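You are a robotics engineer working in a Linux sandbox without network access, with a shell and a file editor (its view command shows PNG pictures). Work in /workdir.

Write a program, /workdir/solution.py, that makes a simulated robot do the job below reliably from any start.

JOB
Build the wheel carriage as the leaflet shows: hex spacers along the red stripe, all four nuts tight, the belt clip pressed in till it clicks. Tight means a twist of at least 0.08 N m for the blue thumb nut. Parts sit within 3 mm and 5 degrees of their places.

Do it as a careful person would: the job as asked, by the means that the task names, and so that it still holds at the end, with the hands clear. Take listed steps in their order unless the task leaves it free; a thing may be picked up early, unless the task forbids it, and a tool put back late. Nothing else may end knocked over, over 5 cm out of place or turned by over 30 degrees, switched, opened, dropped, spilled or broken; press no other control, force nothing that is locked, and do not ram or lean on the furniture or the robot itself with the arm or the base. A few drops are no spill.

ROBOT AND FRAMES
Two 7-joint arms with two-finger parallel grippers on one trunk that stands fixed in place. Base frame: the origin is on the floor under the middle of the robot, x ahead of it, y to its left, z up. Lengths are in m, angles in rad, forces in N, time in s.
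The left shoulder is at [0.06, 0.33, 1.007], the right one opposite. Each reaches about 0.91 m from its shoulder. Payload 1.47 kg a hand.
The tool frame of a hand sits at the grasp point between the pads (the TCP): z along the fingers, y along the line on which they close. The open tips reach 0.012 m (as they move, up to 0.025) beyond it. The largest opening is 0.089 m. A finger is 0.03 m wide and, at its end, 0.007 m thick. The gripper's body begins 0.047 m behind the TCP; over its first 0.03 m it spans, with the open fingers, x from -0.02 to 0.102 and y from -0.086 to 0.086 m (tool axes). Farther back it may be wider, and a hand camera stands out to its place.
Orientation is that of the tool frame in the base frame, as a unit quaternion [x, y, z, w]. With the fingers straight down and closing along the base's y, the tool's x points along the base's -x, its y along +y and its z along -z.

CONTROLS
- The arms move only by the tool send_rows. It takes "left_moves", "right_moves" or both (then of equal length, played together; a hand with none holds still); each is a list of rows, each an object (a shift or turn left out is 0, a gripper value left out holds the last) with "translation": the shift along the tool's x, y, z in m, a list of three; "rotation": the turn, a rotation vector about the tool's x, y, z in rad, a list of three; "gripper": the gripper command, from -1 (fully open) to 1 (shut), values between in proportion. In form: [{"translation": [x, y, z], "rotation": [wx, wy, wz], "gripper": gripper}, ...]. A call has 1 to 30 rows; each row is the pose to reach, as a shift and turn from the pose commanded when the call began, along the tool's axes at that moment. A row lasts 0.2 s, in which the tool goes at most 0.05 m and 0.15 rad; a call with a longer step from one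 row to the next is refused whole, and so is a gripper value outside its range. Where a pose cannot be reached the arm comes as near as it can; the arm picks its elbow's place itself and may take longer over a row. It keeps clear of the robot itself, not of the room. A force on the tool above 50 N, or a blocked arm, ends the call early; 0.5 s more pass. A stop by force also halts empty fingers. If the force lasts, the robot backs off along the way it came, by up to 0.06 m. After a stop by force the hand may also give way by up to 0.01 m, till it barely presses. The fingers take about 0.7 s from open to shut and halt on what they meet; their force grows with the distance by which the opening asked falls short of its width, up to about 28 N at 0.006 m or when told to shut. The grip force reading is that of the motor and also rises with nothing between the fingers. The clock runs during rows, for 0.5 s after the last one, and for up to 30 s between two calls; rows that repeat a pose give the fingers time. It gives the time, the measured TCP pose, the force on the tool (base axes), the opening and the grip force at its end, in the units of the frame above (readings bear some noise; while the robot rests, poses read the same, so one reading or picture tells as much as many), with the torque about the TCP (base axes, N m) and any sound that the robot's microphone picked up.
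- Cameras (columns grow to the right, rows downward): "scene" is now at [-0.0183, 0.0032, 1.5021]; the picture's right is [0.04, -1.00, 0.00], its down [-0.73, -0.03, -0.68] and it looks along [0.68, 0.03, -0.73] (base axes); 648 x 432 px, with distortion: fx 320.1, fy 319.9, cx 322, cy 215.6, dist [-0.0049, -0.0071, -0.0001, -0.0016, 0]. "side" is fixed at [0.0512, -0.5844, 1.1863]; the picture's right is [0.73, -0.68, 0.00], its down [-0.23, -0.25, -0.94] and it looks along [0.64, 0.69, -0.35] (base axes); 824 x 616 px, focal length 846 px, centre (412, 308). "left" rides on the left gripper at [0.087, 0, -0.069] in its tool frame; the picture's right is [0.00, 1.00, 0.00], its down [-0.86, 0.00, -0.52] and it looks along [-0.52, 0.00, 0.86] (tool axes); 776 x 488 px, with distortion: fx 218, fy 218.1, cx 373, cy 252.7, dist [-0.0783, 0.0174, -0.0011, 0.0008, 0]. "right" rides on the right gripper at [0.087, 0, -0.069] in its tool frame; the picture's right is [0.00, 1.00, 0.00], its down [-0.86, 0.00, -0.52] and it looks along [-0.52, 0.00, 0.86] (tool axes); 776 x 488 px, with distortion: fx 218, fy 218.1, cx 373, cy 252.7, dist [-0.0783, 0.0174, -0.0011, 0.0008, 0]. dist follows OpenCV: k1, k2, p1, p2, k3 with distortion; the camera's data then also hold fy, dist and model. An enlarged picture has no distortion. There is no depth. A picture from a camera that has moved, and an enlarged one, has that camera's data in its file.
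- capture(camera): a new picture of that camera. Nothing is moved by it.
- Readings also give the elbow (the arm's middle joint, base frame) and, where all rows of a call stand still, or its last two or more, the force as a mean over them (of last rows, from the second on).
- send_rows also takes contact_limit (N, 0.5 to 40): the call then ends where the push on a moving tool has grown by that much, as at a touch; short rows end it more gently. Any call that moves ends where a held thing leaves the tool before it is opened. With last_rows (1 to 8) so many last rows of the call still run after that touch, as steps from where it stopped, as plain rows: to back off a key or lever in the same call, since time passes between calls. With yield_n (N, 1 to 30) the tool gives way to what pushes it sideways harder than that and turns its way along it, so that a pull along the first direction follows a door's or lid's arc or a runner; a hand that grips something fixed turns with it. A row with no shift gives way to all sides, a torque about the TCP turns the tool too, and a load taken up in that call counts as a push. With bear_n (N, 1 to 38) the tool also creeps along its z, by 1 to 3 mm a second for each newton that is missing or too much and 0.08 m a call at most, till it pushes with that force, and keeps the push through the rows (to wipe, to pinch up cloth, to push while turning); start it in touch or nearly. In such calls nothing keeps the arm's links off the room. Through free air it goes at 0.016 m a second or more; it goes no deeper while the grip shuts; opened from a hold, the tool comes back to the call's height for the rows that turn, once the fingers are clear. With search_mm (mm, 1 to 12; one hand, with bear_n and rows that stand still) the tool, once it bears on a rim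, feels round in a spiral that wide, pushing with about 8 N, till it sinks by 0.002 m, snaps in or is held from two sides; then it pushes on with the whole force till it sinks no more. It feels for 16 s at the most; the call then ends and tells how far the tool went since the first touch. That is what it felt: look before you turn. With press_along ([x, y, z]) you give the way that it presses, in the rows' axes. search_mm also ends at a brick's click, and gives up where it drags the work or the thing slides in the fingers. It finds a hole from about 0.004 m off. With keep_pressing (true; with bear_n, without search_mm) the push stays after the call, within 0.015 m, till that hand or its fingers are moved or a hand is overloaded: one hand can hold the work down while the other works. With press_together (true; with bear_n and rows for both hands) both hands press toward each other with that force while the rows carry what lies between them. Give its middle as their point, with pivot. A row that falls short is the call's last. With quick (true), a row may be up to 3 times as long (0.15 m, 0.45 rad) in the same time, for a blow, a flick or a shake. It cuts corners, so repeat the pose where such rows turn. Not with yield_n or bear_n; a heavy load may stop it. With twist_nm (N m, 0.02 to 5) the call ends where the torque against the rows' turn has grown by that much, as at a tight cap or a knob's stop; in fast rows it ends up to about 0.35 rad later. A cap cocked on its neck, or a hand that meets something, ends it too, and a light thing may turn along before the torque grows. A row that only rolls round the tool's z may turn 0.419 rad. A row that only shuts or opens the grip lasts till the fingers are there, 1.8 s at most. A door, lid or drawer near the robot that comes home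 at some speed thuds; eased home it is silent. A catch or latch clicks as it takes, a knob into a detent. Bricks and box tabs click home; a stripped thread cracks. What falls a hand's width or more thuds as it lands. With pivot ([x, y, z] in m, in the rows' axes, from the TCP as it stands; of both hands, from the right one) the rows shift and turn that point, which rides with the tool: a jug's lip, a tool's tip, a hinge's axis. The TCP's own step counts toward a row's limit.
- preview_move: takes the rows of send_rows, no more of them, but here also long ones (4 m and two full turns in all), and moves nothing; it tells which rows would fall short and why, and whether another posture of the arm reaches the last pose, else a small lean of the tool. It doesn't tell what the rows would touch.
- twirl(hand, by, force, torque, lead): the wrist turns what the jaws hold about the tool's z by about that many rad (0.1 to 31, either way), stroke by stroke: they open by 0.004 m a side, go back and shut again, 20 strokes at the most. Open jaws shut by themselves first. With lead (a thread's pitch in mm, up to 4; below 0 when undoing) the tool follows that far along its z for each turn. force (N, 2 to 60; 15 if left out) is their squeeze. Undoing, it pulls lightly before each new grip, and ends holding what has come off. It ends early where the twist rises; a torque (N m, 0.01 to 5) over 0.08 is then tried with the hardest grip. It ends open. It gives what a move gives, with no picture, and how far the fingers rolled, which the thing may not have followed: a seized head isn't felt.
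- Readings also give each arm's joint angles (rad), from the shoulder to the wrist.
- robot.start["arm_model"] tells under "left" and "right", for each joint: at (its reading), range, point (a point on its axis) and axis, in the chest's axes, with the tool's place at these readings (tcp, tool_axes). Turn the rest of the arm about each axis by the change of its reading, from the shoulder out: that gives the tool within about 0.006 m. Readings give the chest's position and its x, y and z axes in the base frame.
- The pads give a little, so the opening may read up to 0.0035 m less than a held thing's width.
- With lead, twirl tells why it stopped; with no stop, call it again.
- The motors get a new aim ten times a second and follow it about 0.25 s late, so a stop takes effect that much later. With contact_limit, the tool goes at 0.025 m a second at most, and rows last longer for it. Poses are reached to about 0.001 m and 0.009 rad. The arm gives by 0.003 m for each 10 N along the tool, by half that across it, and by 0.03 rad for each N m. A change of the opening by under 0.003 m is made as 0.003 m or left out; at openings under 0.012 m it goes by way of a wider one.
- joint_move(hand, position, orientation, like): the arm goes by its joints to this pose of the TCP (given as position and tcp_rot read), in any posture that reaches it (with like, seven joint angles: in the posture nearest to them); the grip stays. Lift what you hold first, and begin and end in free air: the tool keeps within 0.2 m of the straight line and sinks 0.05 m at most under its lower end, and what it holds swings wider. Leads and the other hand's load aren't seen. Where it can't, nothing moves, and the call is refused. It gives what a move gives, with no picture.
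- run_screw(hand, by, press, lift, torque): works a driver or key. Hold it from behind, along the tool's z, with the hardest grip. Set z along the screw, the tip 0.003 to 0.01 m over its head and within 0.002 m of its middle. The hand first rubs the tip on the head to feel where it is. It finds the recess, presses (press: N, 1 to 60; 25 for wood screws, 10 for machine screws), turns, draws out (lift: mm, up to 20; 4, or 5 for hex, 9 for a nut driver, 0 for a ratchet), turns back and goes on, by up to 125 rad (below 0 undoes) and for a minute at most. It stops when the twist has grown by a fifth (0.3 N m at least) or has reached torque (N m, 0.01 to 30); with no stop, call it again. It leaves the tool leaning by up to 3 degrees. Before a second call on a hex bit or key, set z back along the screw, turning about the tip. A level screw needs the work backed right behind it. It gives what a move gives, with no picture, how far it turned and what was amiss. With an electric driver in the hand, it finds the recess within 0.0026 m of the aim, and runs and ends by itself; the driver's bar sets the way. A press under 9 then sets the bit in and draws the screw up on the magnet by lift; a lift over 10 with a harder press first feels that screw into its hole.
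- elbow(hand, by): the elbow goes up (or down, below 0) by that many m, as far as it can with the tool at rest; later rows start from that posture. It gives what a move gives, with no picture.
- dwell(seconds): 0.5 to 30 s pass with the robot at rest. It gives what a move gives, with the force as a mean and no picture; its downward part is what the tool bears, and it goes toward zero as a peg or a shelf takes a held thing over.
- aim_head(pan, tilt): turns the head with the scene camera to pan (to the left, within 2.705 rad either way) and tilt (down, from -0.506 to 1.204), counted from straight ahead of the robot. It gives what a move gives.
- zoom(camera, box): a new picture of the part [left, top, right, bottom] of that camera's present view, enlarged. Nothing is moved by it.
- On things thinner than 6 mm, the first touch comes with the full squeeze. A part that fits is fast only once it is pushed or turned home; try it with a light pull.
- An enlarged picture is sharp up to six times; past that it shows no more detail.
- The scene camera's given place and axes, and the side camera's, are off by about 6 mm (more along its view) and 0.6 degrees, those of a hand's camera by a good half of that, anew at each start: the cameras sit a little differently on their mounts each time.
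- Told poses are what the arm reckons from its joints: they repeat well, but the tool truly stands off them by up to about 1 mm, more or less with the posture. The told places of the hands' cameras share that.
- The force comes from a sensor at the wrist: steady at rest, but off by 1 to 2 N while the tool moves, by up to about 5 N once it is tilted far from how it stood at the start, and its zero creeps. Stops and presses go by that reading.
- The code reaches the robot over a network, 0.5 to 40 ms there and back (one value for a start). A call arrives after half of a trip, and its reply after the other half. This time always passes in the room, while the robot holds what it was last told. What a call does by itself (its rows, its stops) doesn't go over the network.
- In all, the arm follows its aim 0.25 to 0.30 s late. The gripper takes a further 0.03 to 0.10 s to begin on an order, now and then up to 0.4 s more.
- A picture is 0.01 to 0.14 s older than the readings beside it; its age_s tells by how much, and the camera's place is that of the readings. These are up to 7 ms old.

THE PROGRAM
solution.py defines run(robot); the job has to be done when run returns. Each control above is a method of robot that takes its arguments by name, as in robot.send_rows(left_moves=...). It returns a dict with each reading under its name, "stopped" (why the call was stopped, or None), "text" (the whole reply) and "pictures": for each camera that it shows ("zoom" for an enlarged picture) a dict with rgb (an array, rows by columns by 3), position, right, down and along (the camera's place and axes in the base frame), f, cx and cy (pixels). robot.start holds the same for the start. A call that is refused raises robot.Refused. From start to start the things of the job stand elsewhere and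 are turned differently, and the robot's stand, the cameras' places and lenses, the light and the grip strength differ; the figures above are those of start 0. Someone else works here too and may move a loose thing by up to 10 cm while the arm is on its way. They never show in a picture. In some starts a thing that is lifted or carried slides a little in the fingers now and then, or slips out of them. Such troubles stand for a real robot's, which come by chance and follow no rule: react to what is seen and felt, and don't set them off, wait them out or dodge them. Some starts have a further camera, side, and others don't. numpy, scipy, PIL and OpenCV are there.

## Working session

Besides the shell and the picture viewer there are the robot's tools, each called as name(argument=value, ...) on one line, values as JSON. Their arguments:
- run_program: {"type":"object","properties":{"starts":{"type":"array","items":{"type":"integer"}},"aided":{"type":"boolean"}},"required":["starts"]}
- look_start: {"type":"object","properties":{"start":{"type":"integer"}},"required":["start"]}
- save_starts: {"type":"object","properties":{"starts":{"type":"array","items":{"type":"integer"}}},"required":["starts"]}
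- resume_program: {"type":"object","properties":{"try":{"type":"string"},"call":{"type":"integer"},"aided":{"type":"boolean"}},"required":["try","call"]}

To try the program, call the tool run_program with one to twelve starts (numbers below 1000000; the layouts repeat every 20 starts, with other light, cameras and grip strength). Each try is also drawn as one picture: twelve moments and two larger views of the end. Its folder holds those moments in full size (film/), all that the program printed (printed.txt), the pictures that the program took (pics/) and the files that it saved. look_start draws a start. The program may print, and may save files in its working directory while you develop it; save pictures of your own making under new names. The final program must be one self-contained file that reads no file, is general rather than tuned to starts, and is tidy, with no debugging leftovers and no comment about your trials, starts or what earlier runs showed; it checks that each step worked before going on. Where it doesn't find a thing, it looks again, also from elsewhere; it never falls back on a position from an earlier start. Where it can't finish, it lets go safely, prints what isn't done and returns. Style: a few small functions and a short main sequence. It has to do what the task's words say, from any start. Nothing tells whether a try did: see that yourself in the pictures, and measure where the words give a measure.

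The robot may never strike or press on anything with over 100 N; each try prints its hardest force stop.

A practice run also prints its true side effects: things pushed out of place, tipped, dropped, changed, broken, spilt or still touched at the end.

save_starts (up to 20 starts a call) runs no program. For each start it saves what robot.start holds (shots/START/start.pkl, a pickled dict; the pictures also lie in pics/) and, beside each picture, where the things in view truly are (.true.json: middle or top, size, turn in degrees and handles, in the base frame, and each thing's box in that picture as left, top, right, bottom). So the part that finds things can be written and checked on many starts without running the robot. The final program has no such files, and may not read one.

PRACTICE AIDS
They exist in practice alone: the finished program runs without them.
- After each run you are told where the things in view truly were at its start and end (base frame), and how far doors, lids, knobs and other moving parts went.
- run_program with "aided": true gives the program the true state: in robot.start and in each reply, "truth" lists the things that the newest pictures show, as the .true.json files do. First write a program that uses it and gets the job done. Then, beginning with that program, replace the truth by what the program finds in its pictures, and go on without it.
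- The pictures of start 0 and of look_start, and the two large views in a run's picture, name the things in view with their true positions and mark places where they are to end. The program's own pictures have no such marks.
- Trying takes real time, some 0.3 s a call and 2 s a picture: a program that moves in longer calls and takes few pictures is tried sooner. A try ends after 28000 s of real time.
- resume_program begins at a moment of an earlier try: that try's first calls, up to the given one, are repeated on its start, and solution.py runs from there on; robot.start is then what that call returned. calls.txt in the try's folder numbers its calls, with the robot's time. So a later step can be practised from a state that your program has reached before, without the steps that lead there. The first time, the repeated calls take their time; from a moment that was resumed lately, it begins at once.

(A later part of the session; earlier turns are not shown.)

```bash
cd /workdir; cat dev/e14*; cat dev/p4_job*
```

```text
_line_up, DROPS = line_up, {}
def line_up(b, hand, kind, spot):
    at = DROPS.pop(_STEP[0], None)
    if at is not None:
        hand.carry(b.on(np.r_[at, 0] * MM, CLEAR)); print('DROP', _STEP[0], kind)
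        hand.grip(hand.width + 0.008); b.robot.dwell(seconds=1); hand.look(b.base[:3], 1.3)
        truths(b.robot, kind, 'base'); hand.grip(0)
    return _line_up(b, hand, kind, spot)
@guard
def run(robot):
    robot = Spy(robot); b = Bench(robot); _B.append(b)
    y = [t for t in robot.truth if 'base' in t['name']][0]['centre'][1]
    plans = {-8: ({2: (5, 5), 7: (0, -5), 11: (10, 5)}, 10, 14), -5: ({5: (-5, 0), 9: (-10, -15), 12: (-8, 12)}, 15, 16),
             7: ({16: (5, -22), 18: (-20, 0), 21: (0, -20)}, 19, 99), -13: ({3: (12, -20), 6: (20, 5), 14: (6, 8)}, 13, 16)}
    drops, shove, last = plans[min(plans, key=lambda k: abs(k - y * 1e3))]
    DROPS.update(drops)
    for i, s in enumerate(steps(b)[:last]):
        if i == shove:
            for d in (0.03, -0.03):
                WORKPLACE[1] += d; _STEP[0] = 40; print('SHOVE', attempt(b, check_base), mm(b.base))
        _STEP[0] = i
        if robot.n > 950 or not attempt(b, *s): return print('GAVE UP', i, s[0])
    print('done')


# ---------------------------------------------------------------- finding parts

def close_up(hand, kind, pose):
    return hand.look(pose[:3] + HEIGHT[kind] * UP, 3.2 if kind == 'plate' else 6)


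def see(hand, kind, pose, span, least=0.5):
    return locate(close_up(hand, kind, pose), kind, pose, span, least)


def suspects(view, kind, middle, span):
    """Scores and poses of the things within span of middle that may be a part of that kind, in any rest."""
    found = [(1.0, pose) for pose in upright_parts(view, kind, middle, span, 6)]
    others = [other for other in UPRIGHT if other not in (kind, 'plate')]
    for overlap, _, pose in match([view], kind, middle, span, 6):
        if overlap > 0.5 and all(locate(view, other, pose, 5 * MM) is None for other in others):
            found.append((overlap, pose))
    return found


def strays(bench, hand, kind):
    """The places of loose parts of that kind that lie on the carriage."""
    middle = bench.on(CENTRE, SEAT['plate'] + HEIGHT['plate'] if bench.covered else HEIGHT['base'])
    beyond = bench.base[:3] + [0.045, 0, 0]
    bench.overview(hand)
    hand.move(hand.over(beyond), hand.approach(beyond, 0.0), FULL_OPENING)
    view = bench.bare(hand.look(middle[:3], 2.5), middle[2])
    found = sorted(suspects(view, kind, middle, 0.05), key=lambda item: -item[0])
    return [pose for _, pose in found if bench.on_base(pose, 5 * MM) and bench.off_posts(pose) > 9 * MM]


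def change(hand, pose):
    """How much the place of pose differs between the hand's first and latest overview."""
    corner = pose[:3] + np.array([-5, -5, 6]) * MM
    then, now = [View(view.picture, hand.mount).plan(corner, (11, 11), MM) for view in (hand.first_view, hand.mat_view)]
    return np.mean(abs(np.log((now + 20.0) / (then + 20.0))).max(2))


def comb(bench, hand, kind):
    """Scores and poses of what may be such a part, newly come to the hand's side of the table; patch by patch."""
    found = []
    bench.overview(hand)
    for x in np.arange(-0.16, 0.17, 0.08):
        for y in np.arange(0, 0.33, 0.08):
            middle = np.r_[bench.mat[:2] + [x, y * hand.side], hand.floor, 0]
            found += suspects(bench.bare(bench.look_down(hand, middle[:3], 6), hand.floor), kind, middle, 0.043)
    return [(score, hand, pose) for score, pose in found
            if not bench.on_base(pose) and (score == 1 or change(hand, pose) > 0.25)]


def sightings(bench, kind):
    """Yields a hand and a place for each thing that may be a loose part of that kind, the likeliest first."""
    hands = bench.hands if kind in ('round', 'hex', 'plate') else bench.hands[::-1]
    if bench.upset and kind != 'plate':
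        yield from [(bench.active, pose) for pose in strays(bench, bench.active, kind)]
    for hand in hands * 2:
        poses = [pose for pose in bench.survey(hand, kind) if not bench.on_base(pose)]
        for pose in sorted(poses, key=lambda pose: np.linalg.norm(pose[:2] - bench.base[:2])):
            if kind != 'plate':
                pose = locate(bench.look_down(hand, pose[:3], 6), kind, pose, 4 * MM)
            if pose is not None:
                yield hand, pose
    if kind == 'plate':
        yield from [(bench.left, bench.on(CENTRE, height)) for height in (SEAT['plate'] + 2 * MM, POST_TOP)]
    else:
        found = sorted([item for hand in hands[::-1] for item in comb(bench, hand, kind)], key=lambda item: -item[0])
        yield from [item[1:] for item in found[:6]]


def examine(bench, hand, kind, guess):
    """Goes over a sighting; gives the rest and pose of the part there, or None."""
    axes = hand.approach(guess[:3], guess[3], SYMMETRY[kind]) if kind in SYMMETRY else None
    axes = hand.approach(guess[:3], hand.outward(guess)) if axes is None else axes
    if axes is None:
        return None
    hand.move(hand.over(grip_point(kind, guess, axes, lead(axes))), axes, WIDTH[kind] + 10 * MM)
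    if kind == 'plate':
        return examine_plate(bench, close_up(hand, kind, guess), guess)
    views = [bench.bare(close_up(hand, kind, guess), guess[2])]
    if guess[2] < hand.floor + MAT:
        on_mat = colour(views[0], place(ring(WIDTH[kind] / MM / 2 + 8, 0, 24), guess)) == 'green'
        guess = np.r_[guess[:2], hand.floor - MAT * (not on_mat), guess[3]]
    aside = hand.side if abs(guess[1] - bench.mat[1]) < 0.16 else -hand.side
    for shift in (None, [-0.02, 0.1 * aside, 0]):
        if shift:
            hand.move(hand.position + shift)
            views.append(bench.bare(close_up(hand, kind, guess), guess[2]))
        pose = locate(views[-1], kind, guess, 12 * MM, UPRIGHT[kind])
        if pose is not None:
            return kind, pose
    overlap, rest, pose = match(views, kind, guess, 15 * MM)[0]
    note('match', (rest, round(overlap, 2)), pose)
    return (rest, pose) if overlap > 0.55 else None


def examine_plate(bench, view, guess):
    """The rest and pose of the top plate near guess, or None."""
    starts = [search(view, 'plate', np.r_[guess[:2], z, guess[3]], 30 * MM, turns_of('plate'))[0]
              for z in (guess[2], bench.base[2], bench.base[2] + PLATE_STAND)]
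    pose, share = best(fit_plate(view, start, [0, 1, 2, 3]) for start in starts)
    if share > 0.33:
        return ('plate', pose) if share > UPRIGHT['plate'] else ('plate askew', pose)


# ---------------------------------------------------------------- taking parts

def crowding(bench, view, rest, pose, yaw, ahead):
    """How far the fingers' places beside a part are from being over bare mat and clear of the posts."""
    x, y = np.mgrid[-17:18:2, 0:19:2].reshape(2, -1) * MM
    footprints = np.c_[np.r_[x, x] + ahead, np.r_[y + WIDTH[rest] / 2, -y - WIDTH[rest] / 2]]
    points = place(prism(footprints, 0, 9 * MM), np.r_[pose[:3], yaw])
    pixels = view.project(points)
    body = place(prism(disc(WIDTH[rest] / 2 + MM), 0, HEIGHT[rest]), pose)
    hull = cv2.convexHull(view.project(body).astype(np.float32))
    beside = [cv2.pointPolygonTest(hull, pixel.tolist(), False) < 0 for pixel in pixels]
    covered = beside & ~is_green(sample(cv2.blur(view.rgb, (5, 5)), pixels[None])[0])
    return 3 * np.mean(covered) + 6 * np.mean(bench.off_posts(points) < 13 * MM)


def roomy_grip(bench, hand, rest, pose):
    """Tool axes for gripping a part, and how far ahead of it the fingers' middle goes, so that they have room."""
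    period = SYMMETRY.get(rest, np.pi / 2 if rest in FALLEN else np.pi / 12)
    first = pose[3] if rest in SYMMETRY or rest in FALLEN else hand.outward(pose)
    axes = expect(hand.approach(pose[:3], first, period), 'a part is out of reach')
    if rest == 'plate':
        return axes, lead(axes)
    first, view, options = heading(axes), hand.look(pose[:3], 4), []
    for turn in np.arange(0, np.pi - 0.01, np.pi / 12 if rest in FALLEN else period):
        yaw = first + hand.side * turn
        axes = hand.approach(pose[:3], yaw, 2 * np.pi)
        if axes is None:
            continue
        for ahead, cost in ((lead(axes), 0), (-10.5 * MM, 0.12), (10.5 * MM, 0.12)):
            balks = sum(abs(wrap(yaw - old, np.pi)) < 0.4 and abs(ahead - was) < 4 * MM for old, was in hand.balked)
            cost += 0.03 * turn + 0.3 * abs(wrap(turn, period)) + 0.4 * balks
            options.append((cost + crowding(bench, view, rest, pose, yaw, ahead), axes, ahead))
    return min(options, key=lambda option: option[0])[1:]


def lead(axes):
    """How far leaning fingers go past a part, so that their lower corner meets it."""
    return np.clip(40 * np.sin(lean(axes)), -8, 8) * MM


def grip_point(rest, pose, axes, ahead):
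    """Where the TCP goes so that the pads' lower ends meet the part."""
    low = GRIP_HEIGHT.get(rest, 1.2 * MM) + 13 * MM * abs(np.sin(lean(axes)))
    return pose[:3] + low * UP - ahead * axes[:, 0] * [1, 1, 0] - TIP * axes[:, 2]


def squared(hand, rest, yaw):
    """The yaw of a lying part in the shut fingers: their opening tells whether it lies along or across them."""
    length, breadth = np.ptp(np.vstack(RESTS[rest]), axis=0)[:2]
    across = abs(hand.width - length) < abs(hand.width - breadth)
    return yaw + wrap(heading(hand.axes) + across * np.pi / 2 - yaw, np.pi)


def pinch(hand, rest, pose, axes, point):
    """Lowers the open fingers round a part and shuts them."""
    hand.move(hand.over(point), axes, WIDTH[rest] + 10 * MM)
    expect(hand.move(point, axes, step=6 * MM, touch=3), f'the fingers met something beside the {rest}')
    hand.grip(0)
    expect(6 * MM < hand.width < WIDTH[rest] + 3 * MM, f'the grip missed the {rest}')
    hand.take_hold(np.r_[pose[:3], squared(hand, rest, pose[3])] if rest in FALLEN else pose)


def grasp(bench, hand, rest, pose):
    """Grips a part, however it lies; gives how far off the fingers' middle it is."""
    axes, ahead = roomy_grip(bench, hand, rest, pose)
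    note('grip', rest, (round(heading(axes), 2), round(lean(axes), 2), round(ahead / MM, 1)))
    hand.balked.append((heading(axes), ahead))
    pinch(hand, rest, pose, axes, grip_point(rest, pose, axes, ahead))
    hand.balked.clear()
    return abs(ahead)


def lift(hand, kind, pose):
    """Measures how the gripped part sits in the fingers and lifts it."""
    expect(hand.width > WIDTH[kind] - 2.5 * MM, f'the {kind} sits askew in the fingers')
    pose = expect(see(hand, kind, pose, 4 * MM, 0.25), f'the {kind} shifted in the grip')
    hand.take_hold(np.r_[pose[:3], wrap(pose[3], np.pi) if kind in ('clip', 'plate') else heading(hand.axes)])
    hand.rise()


def set_down(bench, hand):
    """Puts the held part on bare mat, its top toward the robot if it lies; gives its pose there."""
    hand.rise()
    goal = bench.clearing(hand)
    if abs(lean(hand.axes)) > 0.15:
        goal[3] = hand.held_pose()[3]
    hand.carry(goal + [0, 0, CLEAR, 0])
    hand.carry(goal - [0, 0, 3 * MM, 0], 6 * MM, touch=3)
    hand.release()
    return goal


def tip_up(hand, rest, pose):
    """Turns a fallen part by a quarter: gripped leaning one way, it is set down leaning far the other way."""
    tilt, ahead, _ = TIPPING[rest]
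    axes, middle = attitude(pose[3], tilt), pose + [0, 0, HEIGHT[rest] / 2, 0]
    tips = place(np.array([-ahead, 0, 0.5 * MM + 13 * MM * np.sin(tilt)]), pose)
    pinch(hand, rest, middle, axes, tips - TIP * axes[:, 2])
    hand.rise()
    axes = attitude(pose[3] + np.pi, -1.05)
    point = np.r_[(pose[:3] - axes @ hand.hold[0])[:2], pose[2] + 8 * MM - TIP * axes[2, 2]]
    hand.move(point + CLEAR * UP, axes)
    hand.move(point, step=6 * MM, touch=3)
    hand.release()


def take(bench, hand, kind, rest, pose):
    """Lifts a part, first standing it on bare mat if it lies or can't be gripped squarely where it is."""
    for _ in range(6):
        centred = grasp(bench, hand, rest, pose) < (MM if kind == 'nut' else 9 * MM)
        if centred and rest == kind and (kind == 'plate' or abs(pose[2] - hand.floor) < MM):
            return lift(hand, kind, pose)
        before, laid = rest, set_down(bench, hand)
        rest, pose = expect(examine(bench, hand, kind, laid), f'the {kind} has gone')
        if rest == before and rest in TIPPING:
            yaw = pose[3] + wrap(laid[3] - pose[3], np.pi)
            if abs(wrap(yaw - TIPPING_YAW * hand.side, TIPPING[rest][2])) < 0.1:
                tip_up(hand, rest, np.r_[pose[:3], TIPPING_YAW * hand.side])
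                rest, pose = expect(examine(bench, hand, kind, pose), f'the {kind} has gone')
    raise Setback(f'the {kind} would not stand')


def fetch(bench, kind):
    """Finds a loose part of that kind and lifts it; gives the hand that holds it."""
    for hand, guess in sightings(bench, kind):
        bench.tried.append(guess)
        hopeless = sum(np.linalg.norm(guess[:3] - other[:3]) < 10 * MM for other in bench.tried) > 4
        found = None if hopeless else examine(bench, bench.use(hand), kind, guess)
        if found:
            take(bench, hand, kind, *found)
            return hand
    raise Setback(f'no {kind} is to be seen')


# ---------------------------------------------------------------- the base

def see_base(bench, hand, guess, span=10 * MM, posts='posts'):
    """The base's pose by its posts, or by the top plate once that is on; None if it isn't within span of guess."""
    kind = 'plate' if bench.covered else posts
    zoom, turns = (3.3, np.arange(-12, 13)) if span < 0.02 else (2, np.arange(-44, 45, 2))
    guess = np.r_[guess[:2], hand.floor + SEAT['plate'] * bench.covered, guess[3]]
    view = hand.look(np.r_[guess[:2], hand.floor + 45 * MM], zoom)
    pose, share = best(fit_plate(view, start, [0, 1, 3]) if bench.covered else fit(view, kind, start, [0, 1, 2, 3])
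                       for start in (guess, *search(view, kind, guess, span, np.radians(turns))))
    if share > BASE_SEEN[kind] and abs(pose[2] - guess[2]) < 3 * MM:
        return np.r_[pose[:2], hand.floor, pose[3]]


def find_base(bench):
    """The base's pose from high over the mat, wherever it now stands."""
    for hand in bench.hands:
        view = bench.overview(hand)
        if bench.base is None:
            pose = find_stripe(view, np.r_[bench.mat[:2], hand.floor], np.array([0.16, 0.3]))
        else:
            pose = see_base(bench, hand, bench.base, 0.11)
        if pose is not None:
            return pose
    raise Setback('the base is not to be seen')


def is_astray(bench, base, shift, turn):
    return np.linalg.norm(base[:2] - bench.mat[:2] - WORKPLACE) > shift or abs(base[3]) > turn


def bring_base(bench):
    """Takes the base by its near posts to the near side of the mat, where both hands reach it upright."""
    base = find_base(bench)
    hand, handle = bench.active, np.array([-20, 0, 30 if bench.base is None else 37]) * MM
    goal = np.r_[bench.mat[:2] + WORKPLACE, hand.floor, 0]
    axes = expect(hand.approach(place(handle, base), base[3]), 'the base is out of reach')
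    hand.move(hand.over(place(handle, base) - TIP * axes[:, 2]) + 10 * MM * UP, axes)
    base = expect(see_base(bench, hand, base), 'the base has gone')
    if is_astray(bench, base, 20 * MM, 0.15):
        point = place(handle, base) - TIP * axes[:, 2]
        expect(hand.move(point, axes, step=6 * MM, touch=3), 'the fingers met the base')
        hand.grip(0)
        expect(hand.width > WIDTH['base'] - 3 * MM, 'the grip missed the base')
        hand.take_hold(base)
        try:
            hand.carry(base + [0, 0, 4 * MM, 0])
            hand.carry(goal + [0, 0, 4 * MM, 0])
            hand.carry(goal - [0, 0, MM, 0], 2 * MM, touch=3)
        finally:
            hand.hold = None
            hand.grip(FULL_OPENING)
        hand.rise()
        base = expect(see_base(bench, hand, goal, 15 * MM), 'the base did not come along')
    bench.base = base


def check_base(bench):
    """Measures the base anew from above, and fetches it back if it has been moved."""
    hand = bench.active
    hand.move(hand.over(bench.base), attitude(bench.base[3]), FULL_OPENING)
    base = see_base(bench, hand, bench.base)
    bench.base = bench.base if base is None else base
    if base is None or is_astray(bench, base, 25 * MM, 0.3):
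        bring_base(bench)
        hand = bench.active
        hand.move(hand.over(bench.base), attitude(bench.base[3]))
    return hand


# ---------------------------------------------------------------- fitting parts

def line_up(bench, hand, kind, spot):
    """Holds the part over its spot on the base, measuring both afresh."""
    hand.carry(bench.on(spot, CLEAR))
    view, held = close_up(hand, kind, hand.held_pose()), hand.held_pose()
    pose = expect(locate(view, kind, held, 3 * MM, 0.25), f'the {kind} slid in the fingers')
    note('drift', kind, pose - held)
    expect(np.linalg.norm(pose[:3] - held[:3]) < 1.2 * MM, f'the {kind} slid in the fingers')
    hand.take_hold(pose if kind in ('clip', 'plate') else np.r_[pose[:3], held[3]])
    in_view = 'near posts' if kind == 'plate' else 'posts'
    bench.base = expect(see_base(bench, hand, bench.base, posts=in_view), 'the base has gone')


def is_seated(bench, hand, kind, spot, seat):
    pose = see(hand, kind, bench.on(spot, seat), 3 * MM, 0.45)
    note('seated', kind, None if pose is None else pose - bench.on(spot, seat))
    return pose is not None and np.linalg.norm((pose - bench.on(spot, seat))[:3]) < 2.5 * MM


def stroke(hand, angle, **options):
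    """Turns a nut down with the fingers shut, or winds back (angle below 0) with them open; gives if it was stopped."""
    return hand.roll(angle, np.sign(angle) * PUSH, 0 if angle > 0 else WIDTH['nut'] + 6 * MM, **options)


def lower(bench, hand, kind, spot, seat):
    """Lowers the held part onto its spot, feeling for the hole where it catches; gives if it got to its seat."""
    mouth = SEAT['plate'] + HEIGHT['plate'] + SOCKET if kind == 'clip' else POST_TOP
    line_up(bench, hand, kind, spot)
    hand.carry(bench.on(spot, mouth + 3 * MM))
    note('aim', kind, hand.held_pose() - bench.on(spot, mouth + 3 * MM))
    limit = hand.floor + seat + SLACK.get(kind, 1.2 * MM)
    for force in (4, 6, 8):
        if hand.held_pose()[2] > limit:
            note('push', (kind, force), hand.held_pose() - bench.on(spot, seat))
            hand.carry(bench.on(spot, seat - 0.5 * MM), 4 * MM, touch=force)
    for _ in range(3):
        if hand.held_pose()[2] > limit:
            note('caught', kind, hand.held_pose() - bench.on(spot, seat))
            hand.feel_for_hole()
    note('end', kind, hand.held_pose() - bench.on(spot, seat))
    if hand.held_pose()[2] > limit:
        hand.rise()
    return hand.held_pose()[2] <= limit


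def fetch_and_seat(bench, kind, spot, seat):
    """Fetches a part and sets it on its spot on the base; a nut is given its first turn."""
    hand = fetch(bench, kind)
    expect(any(lower(bench, hand, kind, spot, seat) for _ in range(2)), f'the {kind} would not go on')
    hand.hold = None
    if kind == 'nut':
        stroke(hand, -hand.side * STROKE)
        stroke(hand, hand.side * STROKE)
    hand.release()
    expect(is_seated(bench, hand, kind, spot, seat), f'the {kind} is not in its place')


def put_on(bench, kind, spot, seat):
    """Fits a part, unless a look after a setback shows that it is on."""
    if not (bench.upset and is_seated(bench, check_base(bench), kind, spot, seat)):
        fetch_and_seat(bench, kind, spot, seat)
    bench.fitted.append((kind, spot, seat))


def steady(bench, hand):
    """Grips the top plate at the hand's end, leaning out of the other hand's way."""
    axes = attitude(bench.base[3] - hand.side * np.pi / 2, 0.65)
    point = bench.on(np.array([0, 44 * MM * hand.side, 0]), 29 * MM)[:3] - 21 * MM * axes[:, 2]
    hand.move(point - 0.08 * axes[:, 2], axes, 0.08)
    expect(hand.move(point, axes, step=0.01, touch=3), 'the fingers met something beside the top plate')
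    hand.grip(0)
    expect(abs(hand.width - 58 * MM) < 3 * MM, 'the grip missed the top plate')


def see_nut(bench, hand, spot):
    """The middle of the top of the nut on that post, and how far it has gone down since it was first seen."""
    guesses = [bench.on(spot, SEAT['nut'] - down * MM) for down in (2, -2, 0, 4)]
    view = close_up(hand, 'nut', guesses[0])
    pose, share = best(fit(view, 'nut', start, [0, 1, 2])
                       for guess in guesses for start in search(view, 'nut', guess, 8 * MM, count=2, apart=2 * MM))
    expect(share > 0.45, 'a nut is not on its post')
    descent = bench.first_heights.setdefault(tuple(spot), pose[2]) - pose[2]
    top = view.on_level(view.project(pose[:3] + HEIGHT['nut'] * UP), hand.floor + SEAT['nut'] + HEIGHT['nut'] - descent)
    note('nut', round(descent / MM, 1), top - bench.on(spot, 0)[:3])
    return top, descent


def tighten(bench, hand, spot):
    """Runs a nut down stroke by stroke till the twist rises, then proves that twist with a fresh grip."""
    opening, inward = WIDTH['nut'] + 6 * MM, attitude(bench.base[3] - hand.side * np.pi / 2)
    hand.move(bench.on(spot, CLEAR + TIP)[:3], inward, opening)
    point = np.r_[see_nut(bench, hand, spot)[0][:2], hand.floor + 47.5 * MM + TIP]
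    expect(hand.move(point, inward, step=0.01, touch=3), 'the fingers met something beside a nut')
    hand.roll(-STROKE / 2 + 0.6 * hand.side)
    start = heading(hand.axes)
    for _ in range(16):
        stopped = stroke(hand, STROKE, twist_nm=TWIST)
        hand.roll(-(wrap(start - heading(hand.axes) - STROKE / 2) + STROKE / 2), 0 if stopped else -PUSH, opening)
        if stopped:
            break
    proved = hand.roll(0.6, 0, 0, step=0.1, twist_nm=TWIST)
    hand.release()
    hand.roll(-hand.swing(hand.position, inward))
    expect(proved and see_nut(bench, hand, spot)[1] > 2 * MM, 'a nut is not tight')


def tighten_pair(bench, turner, holder):
    """One hand tightens the two nuts at its end while the other holds the carriage."""
    check_base(bench)
    for hand in (bench.active, turner, holder):
        bench.park(hand, -np.pi / 2)
    bench.active = turner
    try:
        steady(bench, holder)
        for spot in POSTS[POSTS[:, 1] * turner.side > 0]:
            tighten(bench, turner, spot)
    finally:
        turner.release()
        bench.park(turner, -np.pi / 2)
        holder.grip(0.08)
        holder.move(holder.position - 0.06 * holder.axes[:, 2])
        bench.park(holder, -np.pi / 2)


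def fit_clip(bench):
    """Sets the clip into its socket and presses it home with the shut fingertips."""
    put_on(bench, 'clip', CENTRE, SEAT['clip'])
    hand = bench.active
    hand.move(bench.on(CENTRE, CLEAR + TIP)[:3], attitude(bench.base[3]), 0)
    for force in (25, 38, 40):
        if not hand.clicked:
            hand.move(bench.on(CENTRE, 25 * MM + TIP)[:3], step=5 * MM, touch=force)
    hand.rise()
    if not hand.clicked:
        grasp(bench, hand, 'clip', bench.on(CENTRE, SEAT['clip']))
        raise Setback('the clip did not click')


# ---------------------------------------------------------------- the job

def get_ready(bench):
    """Brings the hands in front without sweeping the room, finds the mat and calibrates the hand cameras."""
    cameras, robot = ('scene', 'left', 'right'), bench.robot
    for hand in bench.hands:
        for x in (hand.position[0], hand.shoulder[0] + 0.36):
            with suppress(Setback):
                hand.move(np.array([x, 0.22 * hand.side, hand.shoulder[2] + 0.01]), opening=FULL_OPENING)
    bench.mat = find_mat([View(robot.start['pictures'][name]) for name in cameras])
    if bench.mat is None or bench.upset:
        robot.aim_head(pan=0.0, tilt=0.8)
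        views = [View(robot.capture(camera=name)['pictures'][name]) for name in cameras]
        bench.mat = expect(find_mat(views), 'the mat is not to be seen')
    for hand in bench.hands:
        hand.floor = bench.mat[2]
        hand.raise_elbow(bench.mat + [-0.14, 0.25 * hand.side, 0.22], attitude(0.1 * hand.side))
    for hand, kinds in ((bench.right, ('wheel', 'nut')), (bench.left, ('round', 'hex'))):
        marks = [(kind, pose) for kind in kinds for pose in bench.survey(hand, kind)]
        expect(len(marks) > 2 and calibrate(hand, marks), 'a hand camera could not be calibrated')


def withdraw(bench):
    bench.park(bench.active)


def let_go(bench):
    """Frees the hands; a part that one still holds is set down on the mat."""
    for hand in bench.hands:
        with suppress(Setback):
            if hand.hold is not None:
                set_down(bench, hand)
        with suppress(Setback):
            hand.release()


def attempt(bench, name, step, *arguments):
    """Does a step, beginning it anew after a setback; gives if it worked."""
    bench.upset, bench.tried = False, []
    for _ in range(TRIES):
        try:
            step(bench, *arguments)
            return True
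        except (Setback, bench.robot.Refused, ValueError, cv2.error) as setback:
            print(f'Setback in {name}: {setback}.')
            note('SETBACK', name, setback)
            bench.upset = True
            let_go(bench)
    return False


def steps(bench):
    """The leaflet's steps: name, function and arguments."""
    return [('getting ready', get_ready), ('placing the base', bring_base),
            *[(f'fitting a {NAMES[kind]}', put_on, kind, post, seat)
              for seat, kinds in STACK for kind, post in zip(kinds, POSTS)],
            ('fitting the top plate', put_on, 'plate', CENTRE, SEAT['plate']),
            *[('starting a nut', put_on, 'nut', post, SEAT['nut']) for post in POSTS],
            ('tightening the left nuts', tighten_pair, bench.left, bench.right),
            ('tightening the right nuts', tighten_pair, bench.right, bench.left),
            ('pressing the clip in', fit_clip), ('drawing the hands back', withdraw)]


def run(robot):
    bench = Bench(robot)
    to_do = steps(bench)
    while to_do and attempt(bench, *to_do[0]):
        to_do.pop(0)
    print('Not done: ' + ', '.join(name for name, *_ in to_do) + '.' if to_do else 'The wheel carriage is built.')
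```

```bash
cd /workdir; cat dev/p2_hands.py dev/p3_bench.py; cat dev/dbg.py
```

```text
# ---------------------------------------------------------------- hands

TIP = 25 * MM  # how far the fingertips reach beyond the TCP at small openings
FULL_OPENING = 88.8 * MM
WRIST = 0.247  # from the TCP back to the wrist joint
REACH = 0.715  # from the shoulder out to the wrist
ELBOW_UP = [-0.2, 0.4, 0.4, 1.8, -0.15, 1.1]
CLEAR = 75 * MM  # height over the mat at which fingertips and loads pass over the work
WORKPLACE = np.array([-0.085, 0])  # of the base, from the mat's middle
STROKE = 3.65  # one stroke on a nut, in rad
PUSH = 2 * MM  # how far the hand leads a nut down during a stroke
TWIST = 0.13  # N m
SLACK = dict(nut=2.2 * MM, clip=1.8 * MM)  # how far over its seat a part may end; 1.2 mm for the others
TRIES = 10
GRIP_HEIGHT = {'plate': 5 * MM, 'plate askew': 5 * MM, 'clip': 10 * MM}  # of the fingertips over the part's underside
TIPPING_YAW = 0.15  # toward the hand's own side, which keeps its elbow in
# For tipping a fallen part up: the fingers' lean, how far ahead of their middle it is gripped, its symmetry in yaw.
TIPPING = {'round on its side': (0.1, 9 * MM, np.pi), 'hex on its side': (0.1, 9 * MM, np.pi),
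           'wheel on its side': (0.26, 8 * MM, np.pi), 'nut on its side': (0.26, 5 * MM, 2 * np.pi),
           'nut upside down': (0.2, 6 * MM, 0.01), 'clip on its side': (0.4, MM, 2 * np.pi),
           'clip on its end': (0.4, 2 * MM, 2 * np.pi), 'clip upside down': (0.3, 5 * MM, np.pi)}


class Setback(Exception):
    """A step that did not work."""


def expect(result, otherwise):
    if result is None or (isinstance(result, (bool, np.bool_)) and not result):
        raise Setback(otherwise)
    return result


def attitude(yaw, tilt=0.0):
    """Tool axes with the fingers down and leaning toward yaw by tilt; they close along the turned y."""
    return Rotation.from_euler('ZY', [yaw, -tilt]).as_matrix() @ np.diag([-1.0, 1.0, -1.0])


def heading(axes):
    return np.arctan2(-axes[0, 1], axes[1, 1])


def lean(axes):
    return -np.arcsin(axes[2, 0])


def command(opening):
    return float(np.clip(1 - 2 * opening / FULL_OPENING, -1, 1))


class Hand:
    """One arm with its gripper and camera."""

    def __init__(self, robot, name):
        self.robot, self.name, self.side = robot, name, 1 if name == 'left' else -1
        self.shoulder = np.array(robot.start['chest position']) + [0.06, 0.33 * self.side, 0]
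        self.floor, self.clicked, self.balked = 0.0, False, []
        self.hold = self.first_view = self.mat_view = None
        self.read(robot.start)
        picture = robot.start['pictures'][name]
        self.mount = np.zeros(6)
        self.camera = self.axes.T @ (picture['position'] - self.position), self.axes.T @ camera_axes(picture)

    def read(self, reply):
        self.position = np.array(reply[self.name + '_position'])
        self.axes = Rotation.from_quat(reply[self.name + '_tcp_rot']).as_matrix()
        self.width, self.joints = reply[self.name + '_width'], reply[self.name + '_joint angles']
        self.clicked |= any(sound in str(reply.get('heard')) for sound in ('snap', 'click'))

    def call(self, control, **arguments):
        try:
            reply = getattr(self.robot, control)(**arguments)
        except self.robot.Refused as refusal:
            raise Setback(f'the robot refused a move ({refusal})') from refusal
        self.read(reply)
        if self.hold is not None and self.width < 4 * MM:
            self.hold = None
            raise Setback('a part slipped out of the fingers')
        return reply

    def send(self, rows, **options):
        return self.call('send_rows', **{self.name + '_moves': rows}, **options)

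    def bearing(self, point):
        return np.arctan2(*(point[:2] - self.shoulder[:2])[::-1])

    def outward(self, point):
        """The heading over point at which the wrist has nearly its whole turn ahead of it."""
        return self.bearing(point) + 0.1 * self.side

    def wrist(self, position, axes):
        """Roughly the last joint's angle at a pose."""
        return (self.side * (heading(axes) - self.bearing(position)) + 0.3) % (2 * np.pi) - 3.3

    def swing(self, position, axes):
        """How far the heading turns on the way to a pose, going round the side that the wrist allows."""
        by_shoulder = self.bearing(position) - self.bearing(self.position)
        roughly = by_shoulder + self.side * (self.wrist(position, axes) - self.joints[6])
        return roughly + wrap(heading(axes) - heading(self.axes) - roughly)

    def turn_upright(self, position, axes):
        """Does the swing from or to a far backward lean upright, lest the forearm sweep sideways."""
        for end in (self.axes, axes):
            if lean(end) < -0.6 and abs(self.swing(position, axes)) > 0.5:
                self.move(self.position, attitude(heading(end)))

    def move(self, position, axes=None, opening=None, step=0.04, touch=None):
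        """Goes in a straight line, easing in and out; with touch (N) it may end at a contact. Gives if it arrived."""
        if axes is not None:
            self.turn_upright(position, axes)
        swing, goal = (0, self.axes) if axes is None else (self.swing(position, axes), axes)
        shift = self.axes.T @ (position - self.position)
        turn = Rotation.from_matrix(self.axes.T @ goal).as_rotvec()
        count = int(1.6 * max(np.linalg.norm(shift) / step, max(np.linalg.norm(turn), abs(swing)) / 0.14)) + 2
        if count > 28:
            halfway = attitude(heading(self.axes) + swing / 2, (lean(self.axes) + lean(goal)) / 2)
            return (self.move((position + self.position) / 2, None if axes is None else halfway, opening, step, touch)
                    and self.move(position, axes, opening, step, touch))
        shares = np.sin(np.pi / 2 * np.minimum(np.arange(1, count + 3) / count, 1)) ** 2
        grip = {} if opening is None else dict(gripper=command(opening))
        rows = [dict(translation=(shift * s).tolist(), rotation=(turn * s).tolist(), **grip) for s in shares]
        self.send(rows, **(dict(contact_limit=touch) if touch else {}))
        short = np.linalg.norm(self.position - position)
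        return short < 4 * MM if touch else expect(short < 7 * MM, 'the arm did not get to its place')

    def roll(self, angle, push=0.0, opening=None, step=0.41, **options):
        """Sets the opening, shifts by push along the fingers and rolls about them; gives if it was stopped."""
        count = int(abs(angle) / step) + 1
        rows = [dict(translation=[0, 0, push], rotation=[0, 0, angle * i / count]) for i in range(count + 1)]
        grip = [] if opening is None else [dict(gripper=command(opening))]
        return bool(self.send(grip + rows, **options)['stopped'])

    def feel_for_hole(self):
        self.send([{}] * 3, bear_n=4, search_mm=2, press_along=(self.axes.T @ -UP).tolist())

    def raise_elbow(self, position, axes):
        """Goes to a pose in free air in the posture that keeps the elbow up, away from the room."""
        self.call('joint_move', hand=self.name, like=[*ELBOW_UP, self.wrist(position, axes)],
                  position=position.tolist(), orientation=Rotation.from_matrix(axes).as_quat().tolist())
        expect(np.linalg.norm(self.position - position) < 0.01, 'the arm did not get to its place')

    def grip(self, opening):
        self.send([dict(gripper=command(opening))])

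    def over(self, point):
        """The TCP's place at passing height over point."""
        return np.r_[point[:2], self.floor + CLEAR + TIP]

    def rise(self):
        if self.over(self.position)[2] > self.position[2] + 2 * MM:
            self.move(self.over(self.position), step=0.015)

    def release(self):
        """Opens a little and rises."""
        self.hold = None
        self.grip(self.width + 7 * MM)
        self.rise()

    def look(self, point, zoom):
        """An enlarged picture around point; the tool's pose is taken anew from the camera's."""
        (offset, turn), lens = self.camera, self.robot.start['pictures'][self.name]
        right, down, along = (self.axes @ turn).T
        told = dict(lens, position=self.position + self.axes @ offset, right=right, down=down, along=along)
        size = np.array(lens['rgb'].shape[1::-1])
        corner = np.clip(View(told, self.mount).project(point) - size / zoom / 2, 0, size - size / zoom)
        reply = self.robot.zoom(camera=self.name, box=[*corner.tolist(), *(corner + size / zoom).tolist()])
        picture = reply['pictures']['zoom']
        self.axes = Rotation.from_matrix(camera_axes(picture) @ turn.T).as_matrix()
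        self.position = picture['position'] - self.axes @ offset
        return View(picture, self.mount)

    def approach(self, point, yaw, period=None):
        """The most upright axes, turned to yaw as far as the wrist lets, that bring the tips over point; or None."""
        short = self.side * (self.outward(point) - yaw)
        if period:
            yaw += self.side * period * np.ceil((short - 0.05) / period)
        else:
            yaw += self.side * max(short, 0)
        for tilt in sorted(np.arange(-25, 26) * 0.02, key=abs):
            wrist = point + CLEAR * UP - (WRIST + TIP) * attitude(yaw, tilt)[:, 2]
            if np.linalg.norm(wrist - self.shoulder) < REACH:
                return attitude(yaw, tilt)

    def take_hold(self, pose):
        """Notes that a part at pose now rides with the tool."""
        self.hold = self.axes.T @ (pose[:3] - self.position), self.axes.T @ spin(pose[3])

    def held_pose(self):
        offset, turn = self.hold
        return np.r_[self.position + self.axes @ offset, heading(self.axes @ turn)]

    def carry(self, pose, step=0.015, touch=None):
        """Brings the held part to pose."""
        offset, turn = self.hold
        axes = spin(pose[3]) @ turn.T
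        return self.move(pose[:3] - axes @ offset, axes, step=step, touch=touch)


# ---------------------------------------------------------------- the bench

def calibrate(hand, marks):
    """Finds how the camera sits on the hand, and the mat's height, by viewing the same parts from several sides."""
    kinds, poses = [kind for kind, _ in marks], np.array([pose for _, pose in marks])
    middle, tops, shots = np.median(poses[:, :3], 0), np.array([HEIGHT[kind] for kind in kinds]), []
    first = np.r_[hand.mount, middle[2], poses[:, :2].ravel()]
    doubt = np.r_[[0.01] * 3, [5 * MM] * 3, 10 * MM, [20 * MM] * (2 * len(poses))]

    def misses(values):
        spots = values[7:].reshape(-1, 2)
        seen = [View(picture, values[:6]).on_level(pixels, values[6] + tops[which, None])[:, :2] - spots[which]
                for picture, which, pixels in shots]
        return np.r_[np.concatenate(seen).ravel() / (0.2 * MM), (values - first) / doubt]

    values = first
    for yaw, tilt, height in ((0.1, 0, 0.18), (0.1, 0, 0.08), (0.8, 0, 0.1), (1.6, 0, 0.1), (1.6, 0.35, 0.1),
                              (0.1, 0.4, 0.08), (0.1, -0.2, 0.12)):
        hand.move(middle + height * UP, attitude(hand.side * yaw, tilt))
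        view = hand.look(middle, 1.4 + 9 * height)
        found = [locate(view, kind, pose, 15 * MM, 0.4) for kind, pose in zip(kinds, poses)]
        which = [i for i, pose in enumerate(found) if pose is not None]
        if which:
            pixels = view.project(np.array([found[i][:3] + tops[i] * UP for i in which]))
            shots.append((view.picture, which, pixels))
            values = least_squares(misses, values, loss='soft_l1', x_scale=doubt).x
            hand.mount, poses[:, 2], poses[:, :2] = values[:6], values[6], values[7:].reshape(-1, 2)
    hand.floor = values[6]
    return len(shots) >= 5 and np.median(abs(misses(values))) < 2


class Bench:
    """The two hands and what they know about the mat and the base."""

    def __init__(self, robot):
        self.left, self.right = self.hands = [Hand(robot, name) for name in ('left', 'right')]
        self.robot, self.upset = robot, False
        self.mat = self.base = self.active = None
        self.fitted, self.tried, self.first_heights = [], [], {}

    @property
    def covered(self):
        return any(kind == 'plate' for kind, _, _ in self.fitted)

    def use(self, hand):
        """Makes room for hand."""
        if self.active not in (None, hand):
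            self.park(self.active)
        self.active = hand
        return hand

    def hover(self, hand, offset, axes):
        """Goes to a place high over the hand's side of the mat; wide turns are made only there."""
        position = self.mat + np.array(offset) * [1, hand.side, 1]
        if np.linalg.norm(hand.position - position) < 2 * MM and np.allclose(hand.axes, axes, atol=0.02):
            return
        with suppress(Setback):
            hand.rise()
            if abs(hand.swing(position, axes)) > 1.6:
                hand.move(position)
            hand.move(position, axes, FULL_OPENING)
        if abs(hand.joints[2] - ELBOW_UP[2]) > 0.3 or np.linalg.norm(hand.position - position) > 0.01:
            hand.raise_elbow(position, axes)

    def park(self, hand, yaw=0.1):
        self.hover(hand, [-0.14, 0.25, 0.22], attitude(yaw * hand.side))

    def look_down(self, hand, point, zoom):
        """A picture of point from high over the mat."""
        self.hover(self.use(hand), [-0.06, 0.16, 0.22], attitude(0.0, 0.26))
        return hand.look(point, zoom)

    def overview(self, hand):
        hand.mat_view = self.look_down(hand, self.mat + [0, 0.12 * hand.side, 0], 2)
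        hand.first_view = hand.first_view or hand.mat_view
        return hand.mat_view

    def survey(self, hand, kind):
        """The upright parts of that kind on the hand's side of the mat."""
        middle = np.r_[self.mat[:2] + [0, 0.12 * hand.side], hand.floor + PLATE_STAND * (kind == 'plate'), 0]
        view = self.overview(hand) if self.base is None else self.bare(self.overview(hand), hand.floor)
        return upright_parts(view, kind, middle, np.array([0.16, 0.2]), 16)

    def clearing(self, hand):
        """A pose on the barest mat within the hand's easy reach."""
        cell = 2 * MM
        corner = np.r_[self.mat[:2] + [-0.15, 0.2 * hand.side - 0.1], hand.floor]
        room = cv2.distanceTransform(np.uint8(is_green(hand.mat_view.plan(corner, (120, 101), cell))), cv2.DIST_L2, 5)
        window = room[30:91, 35:66]
        point = corner + np.r_[np.array(np.unravel_index(window.argmax(), window.shape)) + [30, 35], 0] * cell
        return np.r_[point, TIPPING_YAW * hand.side]

    def on(self, spot, height):
        """The pose at that spot of the base, that high over the mat."""
        return np.r_[place(spot + height * UP, self.base), self.base[3]]

    def on_base(self, pose, margin=0.0):
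        return (abs(spin(-self.base[3]) @ (pose[:3] - self.base[:3]))[:2] < BASE_HALF + margin).all()

    def bare(self, view, level):
        """The view with all of the carriage painted out, but for its face at that level."""
        on_top, plate = level > self.base[2] + 4 * MM, (SEAT['plate'], SEAT['plate'] + HEIGHT['plate'] + SOCKET)
        bodies = [prism(disc(5 * MM), HEIGHT['base'], POST_TOP + MM) + post for post in POSTS]
        bodies += [prism(disc(WIDTH[kind] / 2 + 2.5 * MM), seat - MM, seat + HEIGHT[kind] + MM) + spot
                   for kind, spot, seat in self.fitted if kind != 'plate']
        bodies.append(prism(box(4, 50) * MM, 0) + STRIPE if on_top else prism(box(*BASE_HALF + 3 * MM), 0, 9 * MM))
        if self.covered and not on_top:
            bodies.append(prism(box(*BASE_HALF), *plate))
        return view.without([place(body, self.base) for body in bodies], on_top)

    def off_posts(self, points):
        """How far points are from the nearest post."""
        return np.linalg.norm(points[..., None, :2] - place(POSTS, self.base)[:, :2], axis=-1).min(-1)


# ---- dev only
import time as _time, traceback as _tb
np.set_printoptions(precision=4, suppress=True, linewidth=220)
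_T0 = _time.time()
def log(*a):
    with open('log.txt', 'a') as f: print(*a, file=f)
def mm(p): return np.round(np.array(p) * ([1e3] * 3 + [57.296])[:len(p)], 2).tolist()
class Spy:
    def __init__(s, robot, n=0):
        s.robot, s.n, s.start, s.Refused = robot, n, robot.start, robot.Refused
        s.truth = robot.start.get('truth')
    def __getattr__(s, name):
        def call(**k):
            s.n += 1
            try: r = getattr(s.robot, name)(**k)
            except Exception as e:
                log(s.n, name, 'REFUSED', e); raise
            if r.get('truth'): s.truth = r['truth']
            h = k.get('hand') or k.get('camera') or ('left' if 'left_moves' in k else 'right')
            o = {a: b for a, b in k.items() if not a.endswith('_moves') and a not in ('hand', 'box', 'camera')}
            if h + '_position' in r:
                rows = k.get(h + '_moves', [])
                e = Rotation.from_matrix(Rotation.from_quat(r[h + '_tcp_rot']).as_matrix() @ np.diag([-1., 1, -1])).as_euler('ZYX', degrees=True)
                extra = {a: b for a, b in r.items() if a not in s.start and a not in ('truth', 'left_moves') and 'mean' not in a and 'allow' not in a}
                log(s.n, name, h, len(rows), o or '', 'p', mm(r[h + '_position']), 'e', np.round(e, 1).tolist(), 'F', r[h + '_contact_force'], 'T', r[h + '_torque'], 'w %.1f' % (1e3 * r[h + '_width']), r[h + '_grip_force'], 'el', np.round(r[h + '_elbow'], 2).tolist(), 'q7', r[h + '_joint angles'][6], 't', r['time_s'], 'real %d' % (_time.time() - _T0), (r['stopped'] or '')[:75], {a: b for a, b in extra.items() if not a.startswith('stopped')} or '')
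            else: log(s.n, name, h, o or '')
            s.last = r
            return r
        return call
_fit = fit
VERB = [False]
def fit(view, kind, pose, free):
    p, q = _fit(view, kind, pose, free)
    if view.f > 500 and VERB[0]: log('    fit', kind, mm(p), 'share %.2f' % q)
    return p, q
def state(b): log('STATE', repr([b.mat.tolist(), b.base.tolist(), [(h.mount.tolist(), float(h.floor), h.hold and [x.tolist() for x in h.hold]) for h in b.hands], b.covered, _STEP[0]]))
def restore(robot, S):
    robot = Spy(robot)
    pics = {}
    for n in ('left', 'right'):
        pics[n] = robot.capture(camera=n)['pictures'][n]
    robot.start = dict(robot.start); robot.start.update(robot.dwell(seconds=0.5)); robot.start['pictures'] = pics
    b = Bench(robot); b.mat, b.base = np.array(S[0]), np.array(S[1])
    for h, (m, f, hold) in zip(b.hands, S[2]): h.mount, h.floor, h.hold = np.array(m), f, hold and tuple(map(np.array, hold))
    b.active = min(b.hands, key=lambda h: abs(h.position[1]))
    _STEP[0] = S[4]; b.fitted = [s[2:] for s in steps(b)[:S[4]] if s[1] is put_on]
    VERB[0] = True; _B.append(b)
    return robot, b
_B = []; _STEP = [0]
def note(tag, kind, x):
    log('  NOTE', tag, kind, mm(x) if isinstance(x, np.ndarray) else x)
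    if tag == 'SETBACK':
        if _B[0].active: _B[0].robot.capture(camera=_B[0].active.name)
        _B[0].robot.capture(camera='scene')
_attempt = attempt
def attempt(bench, step, *a):
    name = step if isinstance(step, str) else step.__name__
    if isinstance(step, str): step, a = a[0], a[1:]
    if not _B: _B.append(bench)
    log('==', _STEP[0], step.__name__, a[:1] if a and isinstance(a[0], str) else '')
    if bench.base is not None: state(bench)
    VERB[0] = step is not get_ready
    r = _attempt(bench, name, step, *a); _STEP[0] += 1
    return r
_run = run
def guard(f):
    def run(robot):
        try: f(robot)
        except Exception:
            log(_tb.format_exc()); print(_tb.format_exc()[-500:])
    return run
def truths(robot, *words):
    log('TRUTH', [(t['name'][-12:], mm(t['centre']), t.get('yaw'), t.get('tilt')) for t in robot.truth or [] if any(w in t['name'] for w in words)])
```

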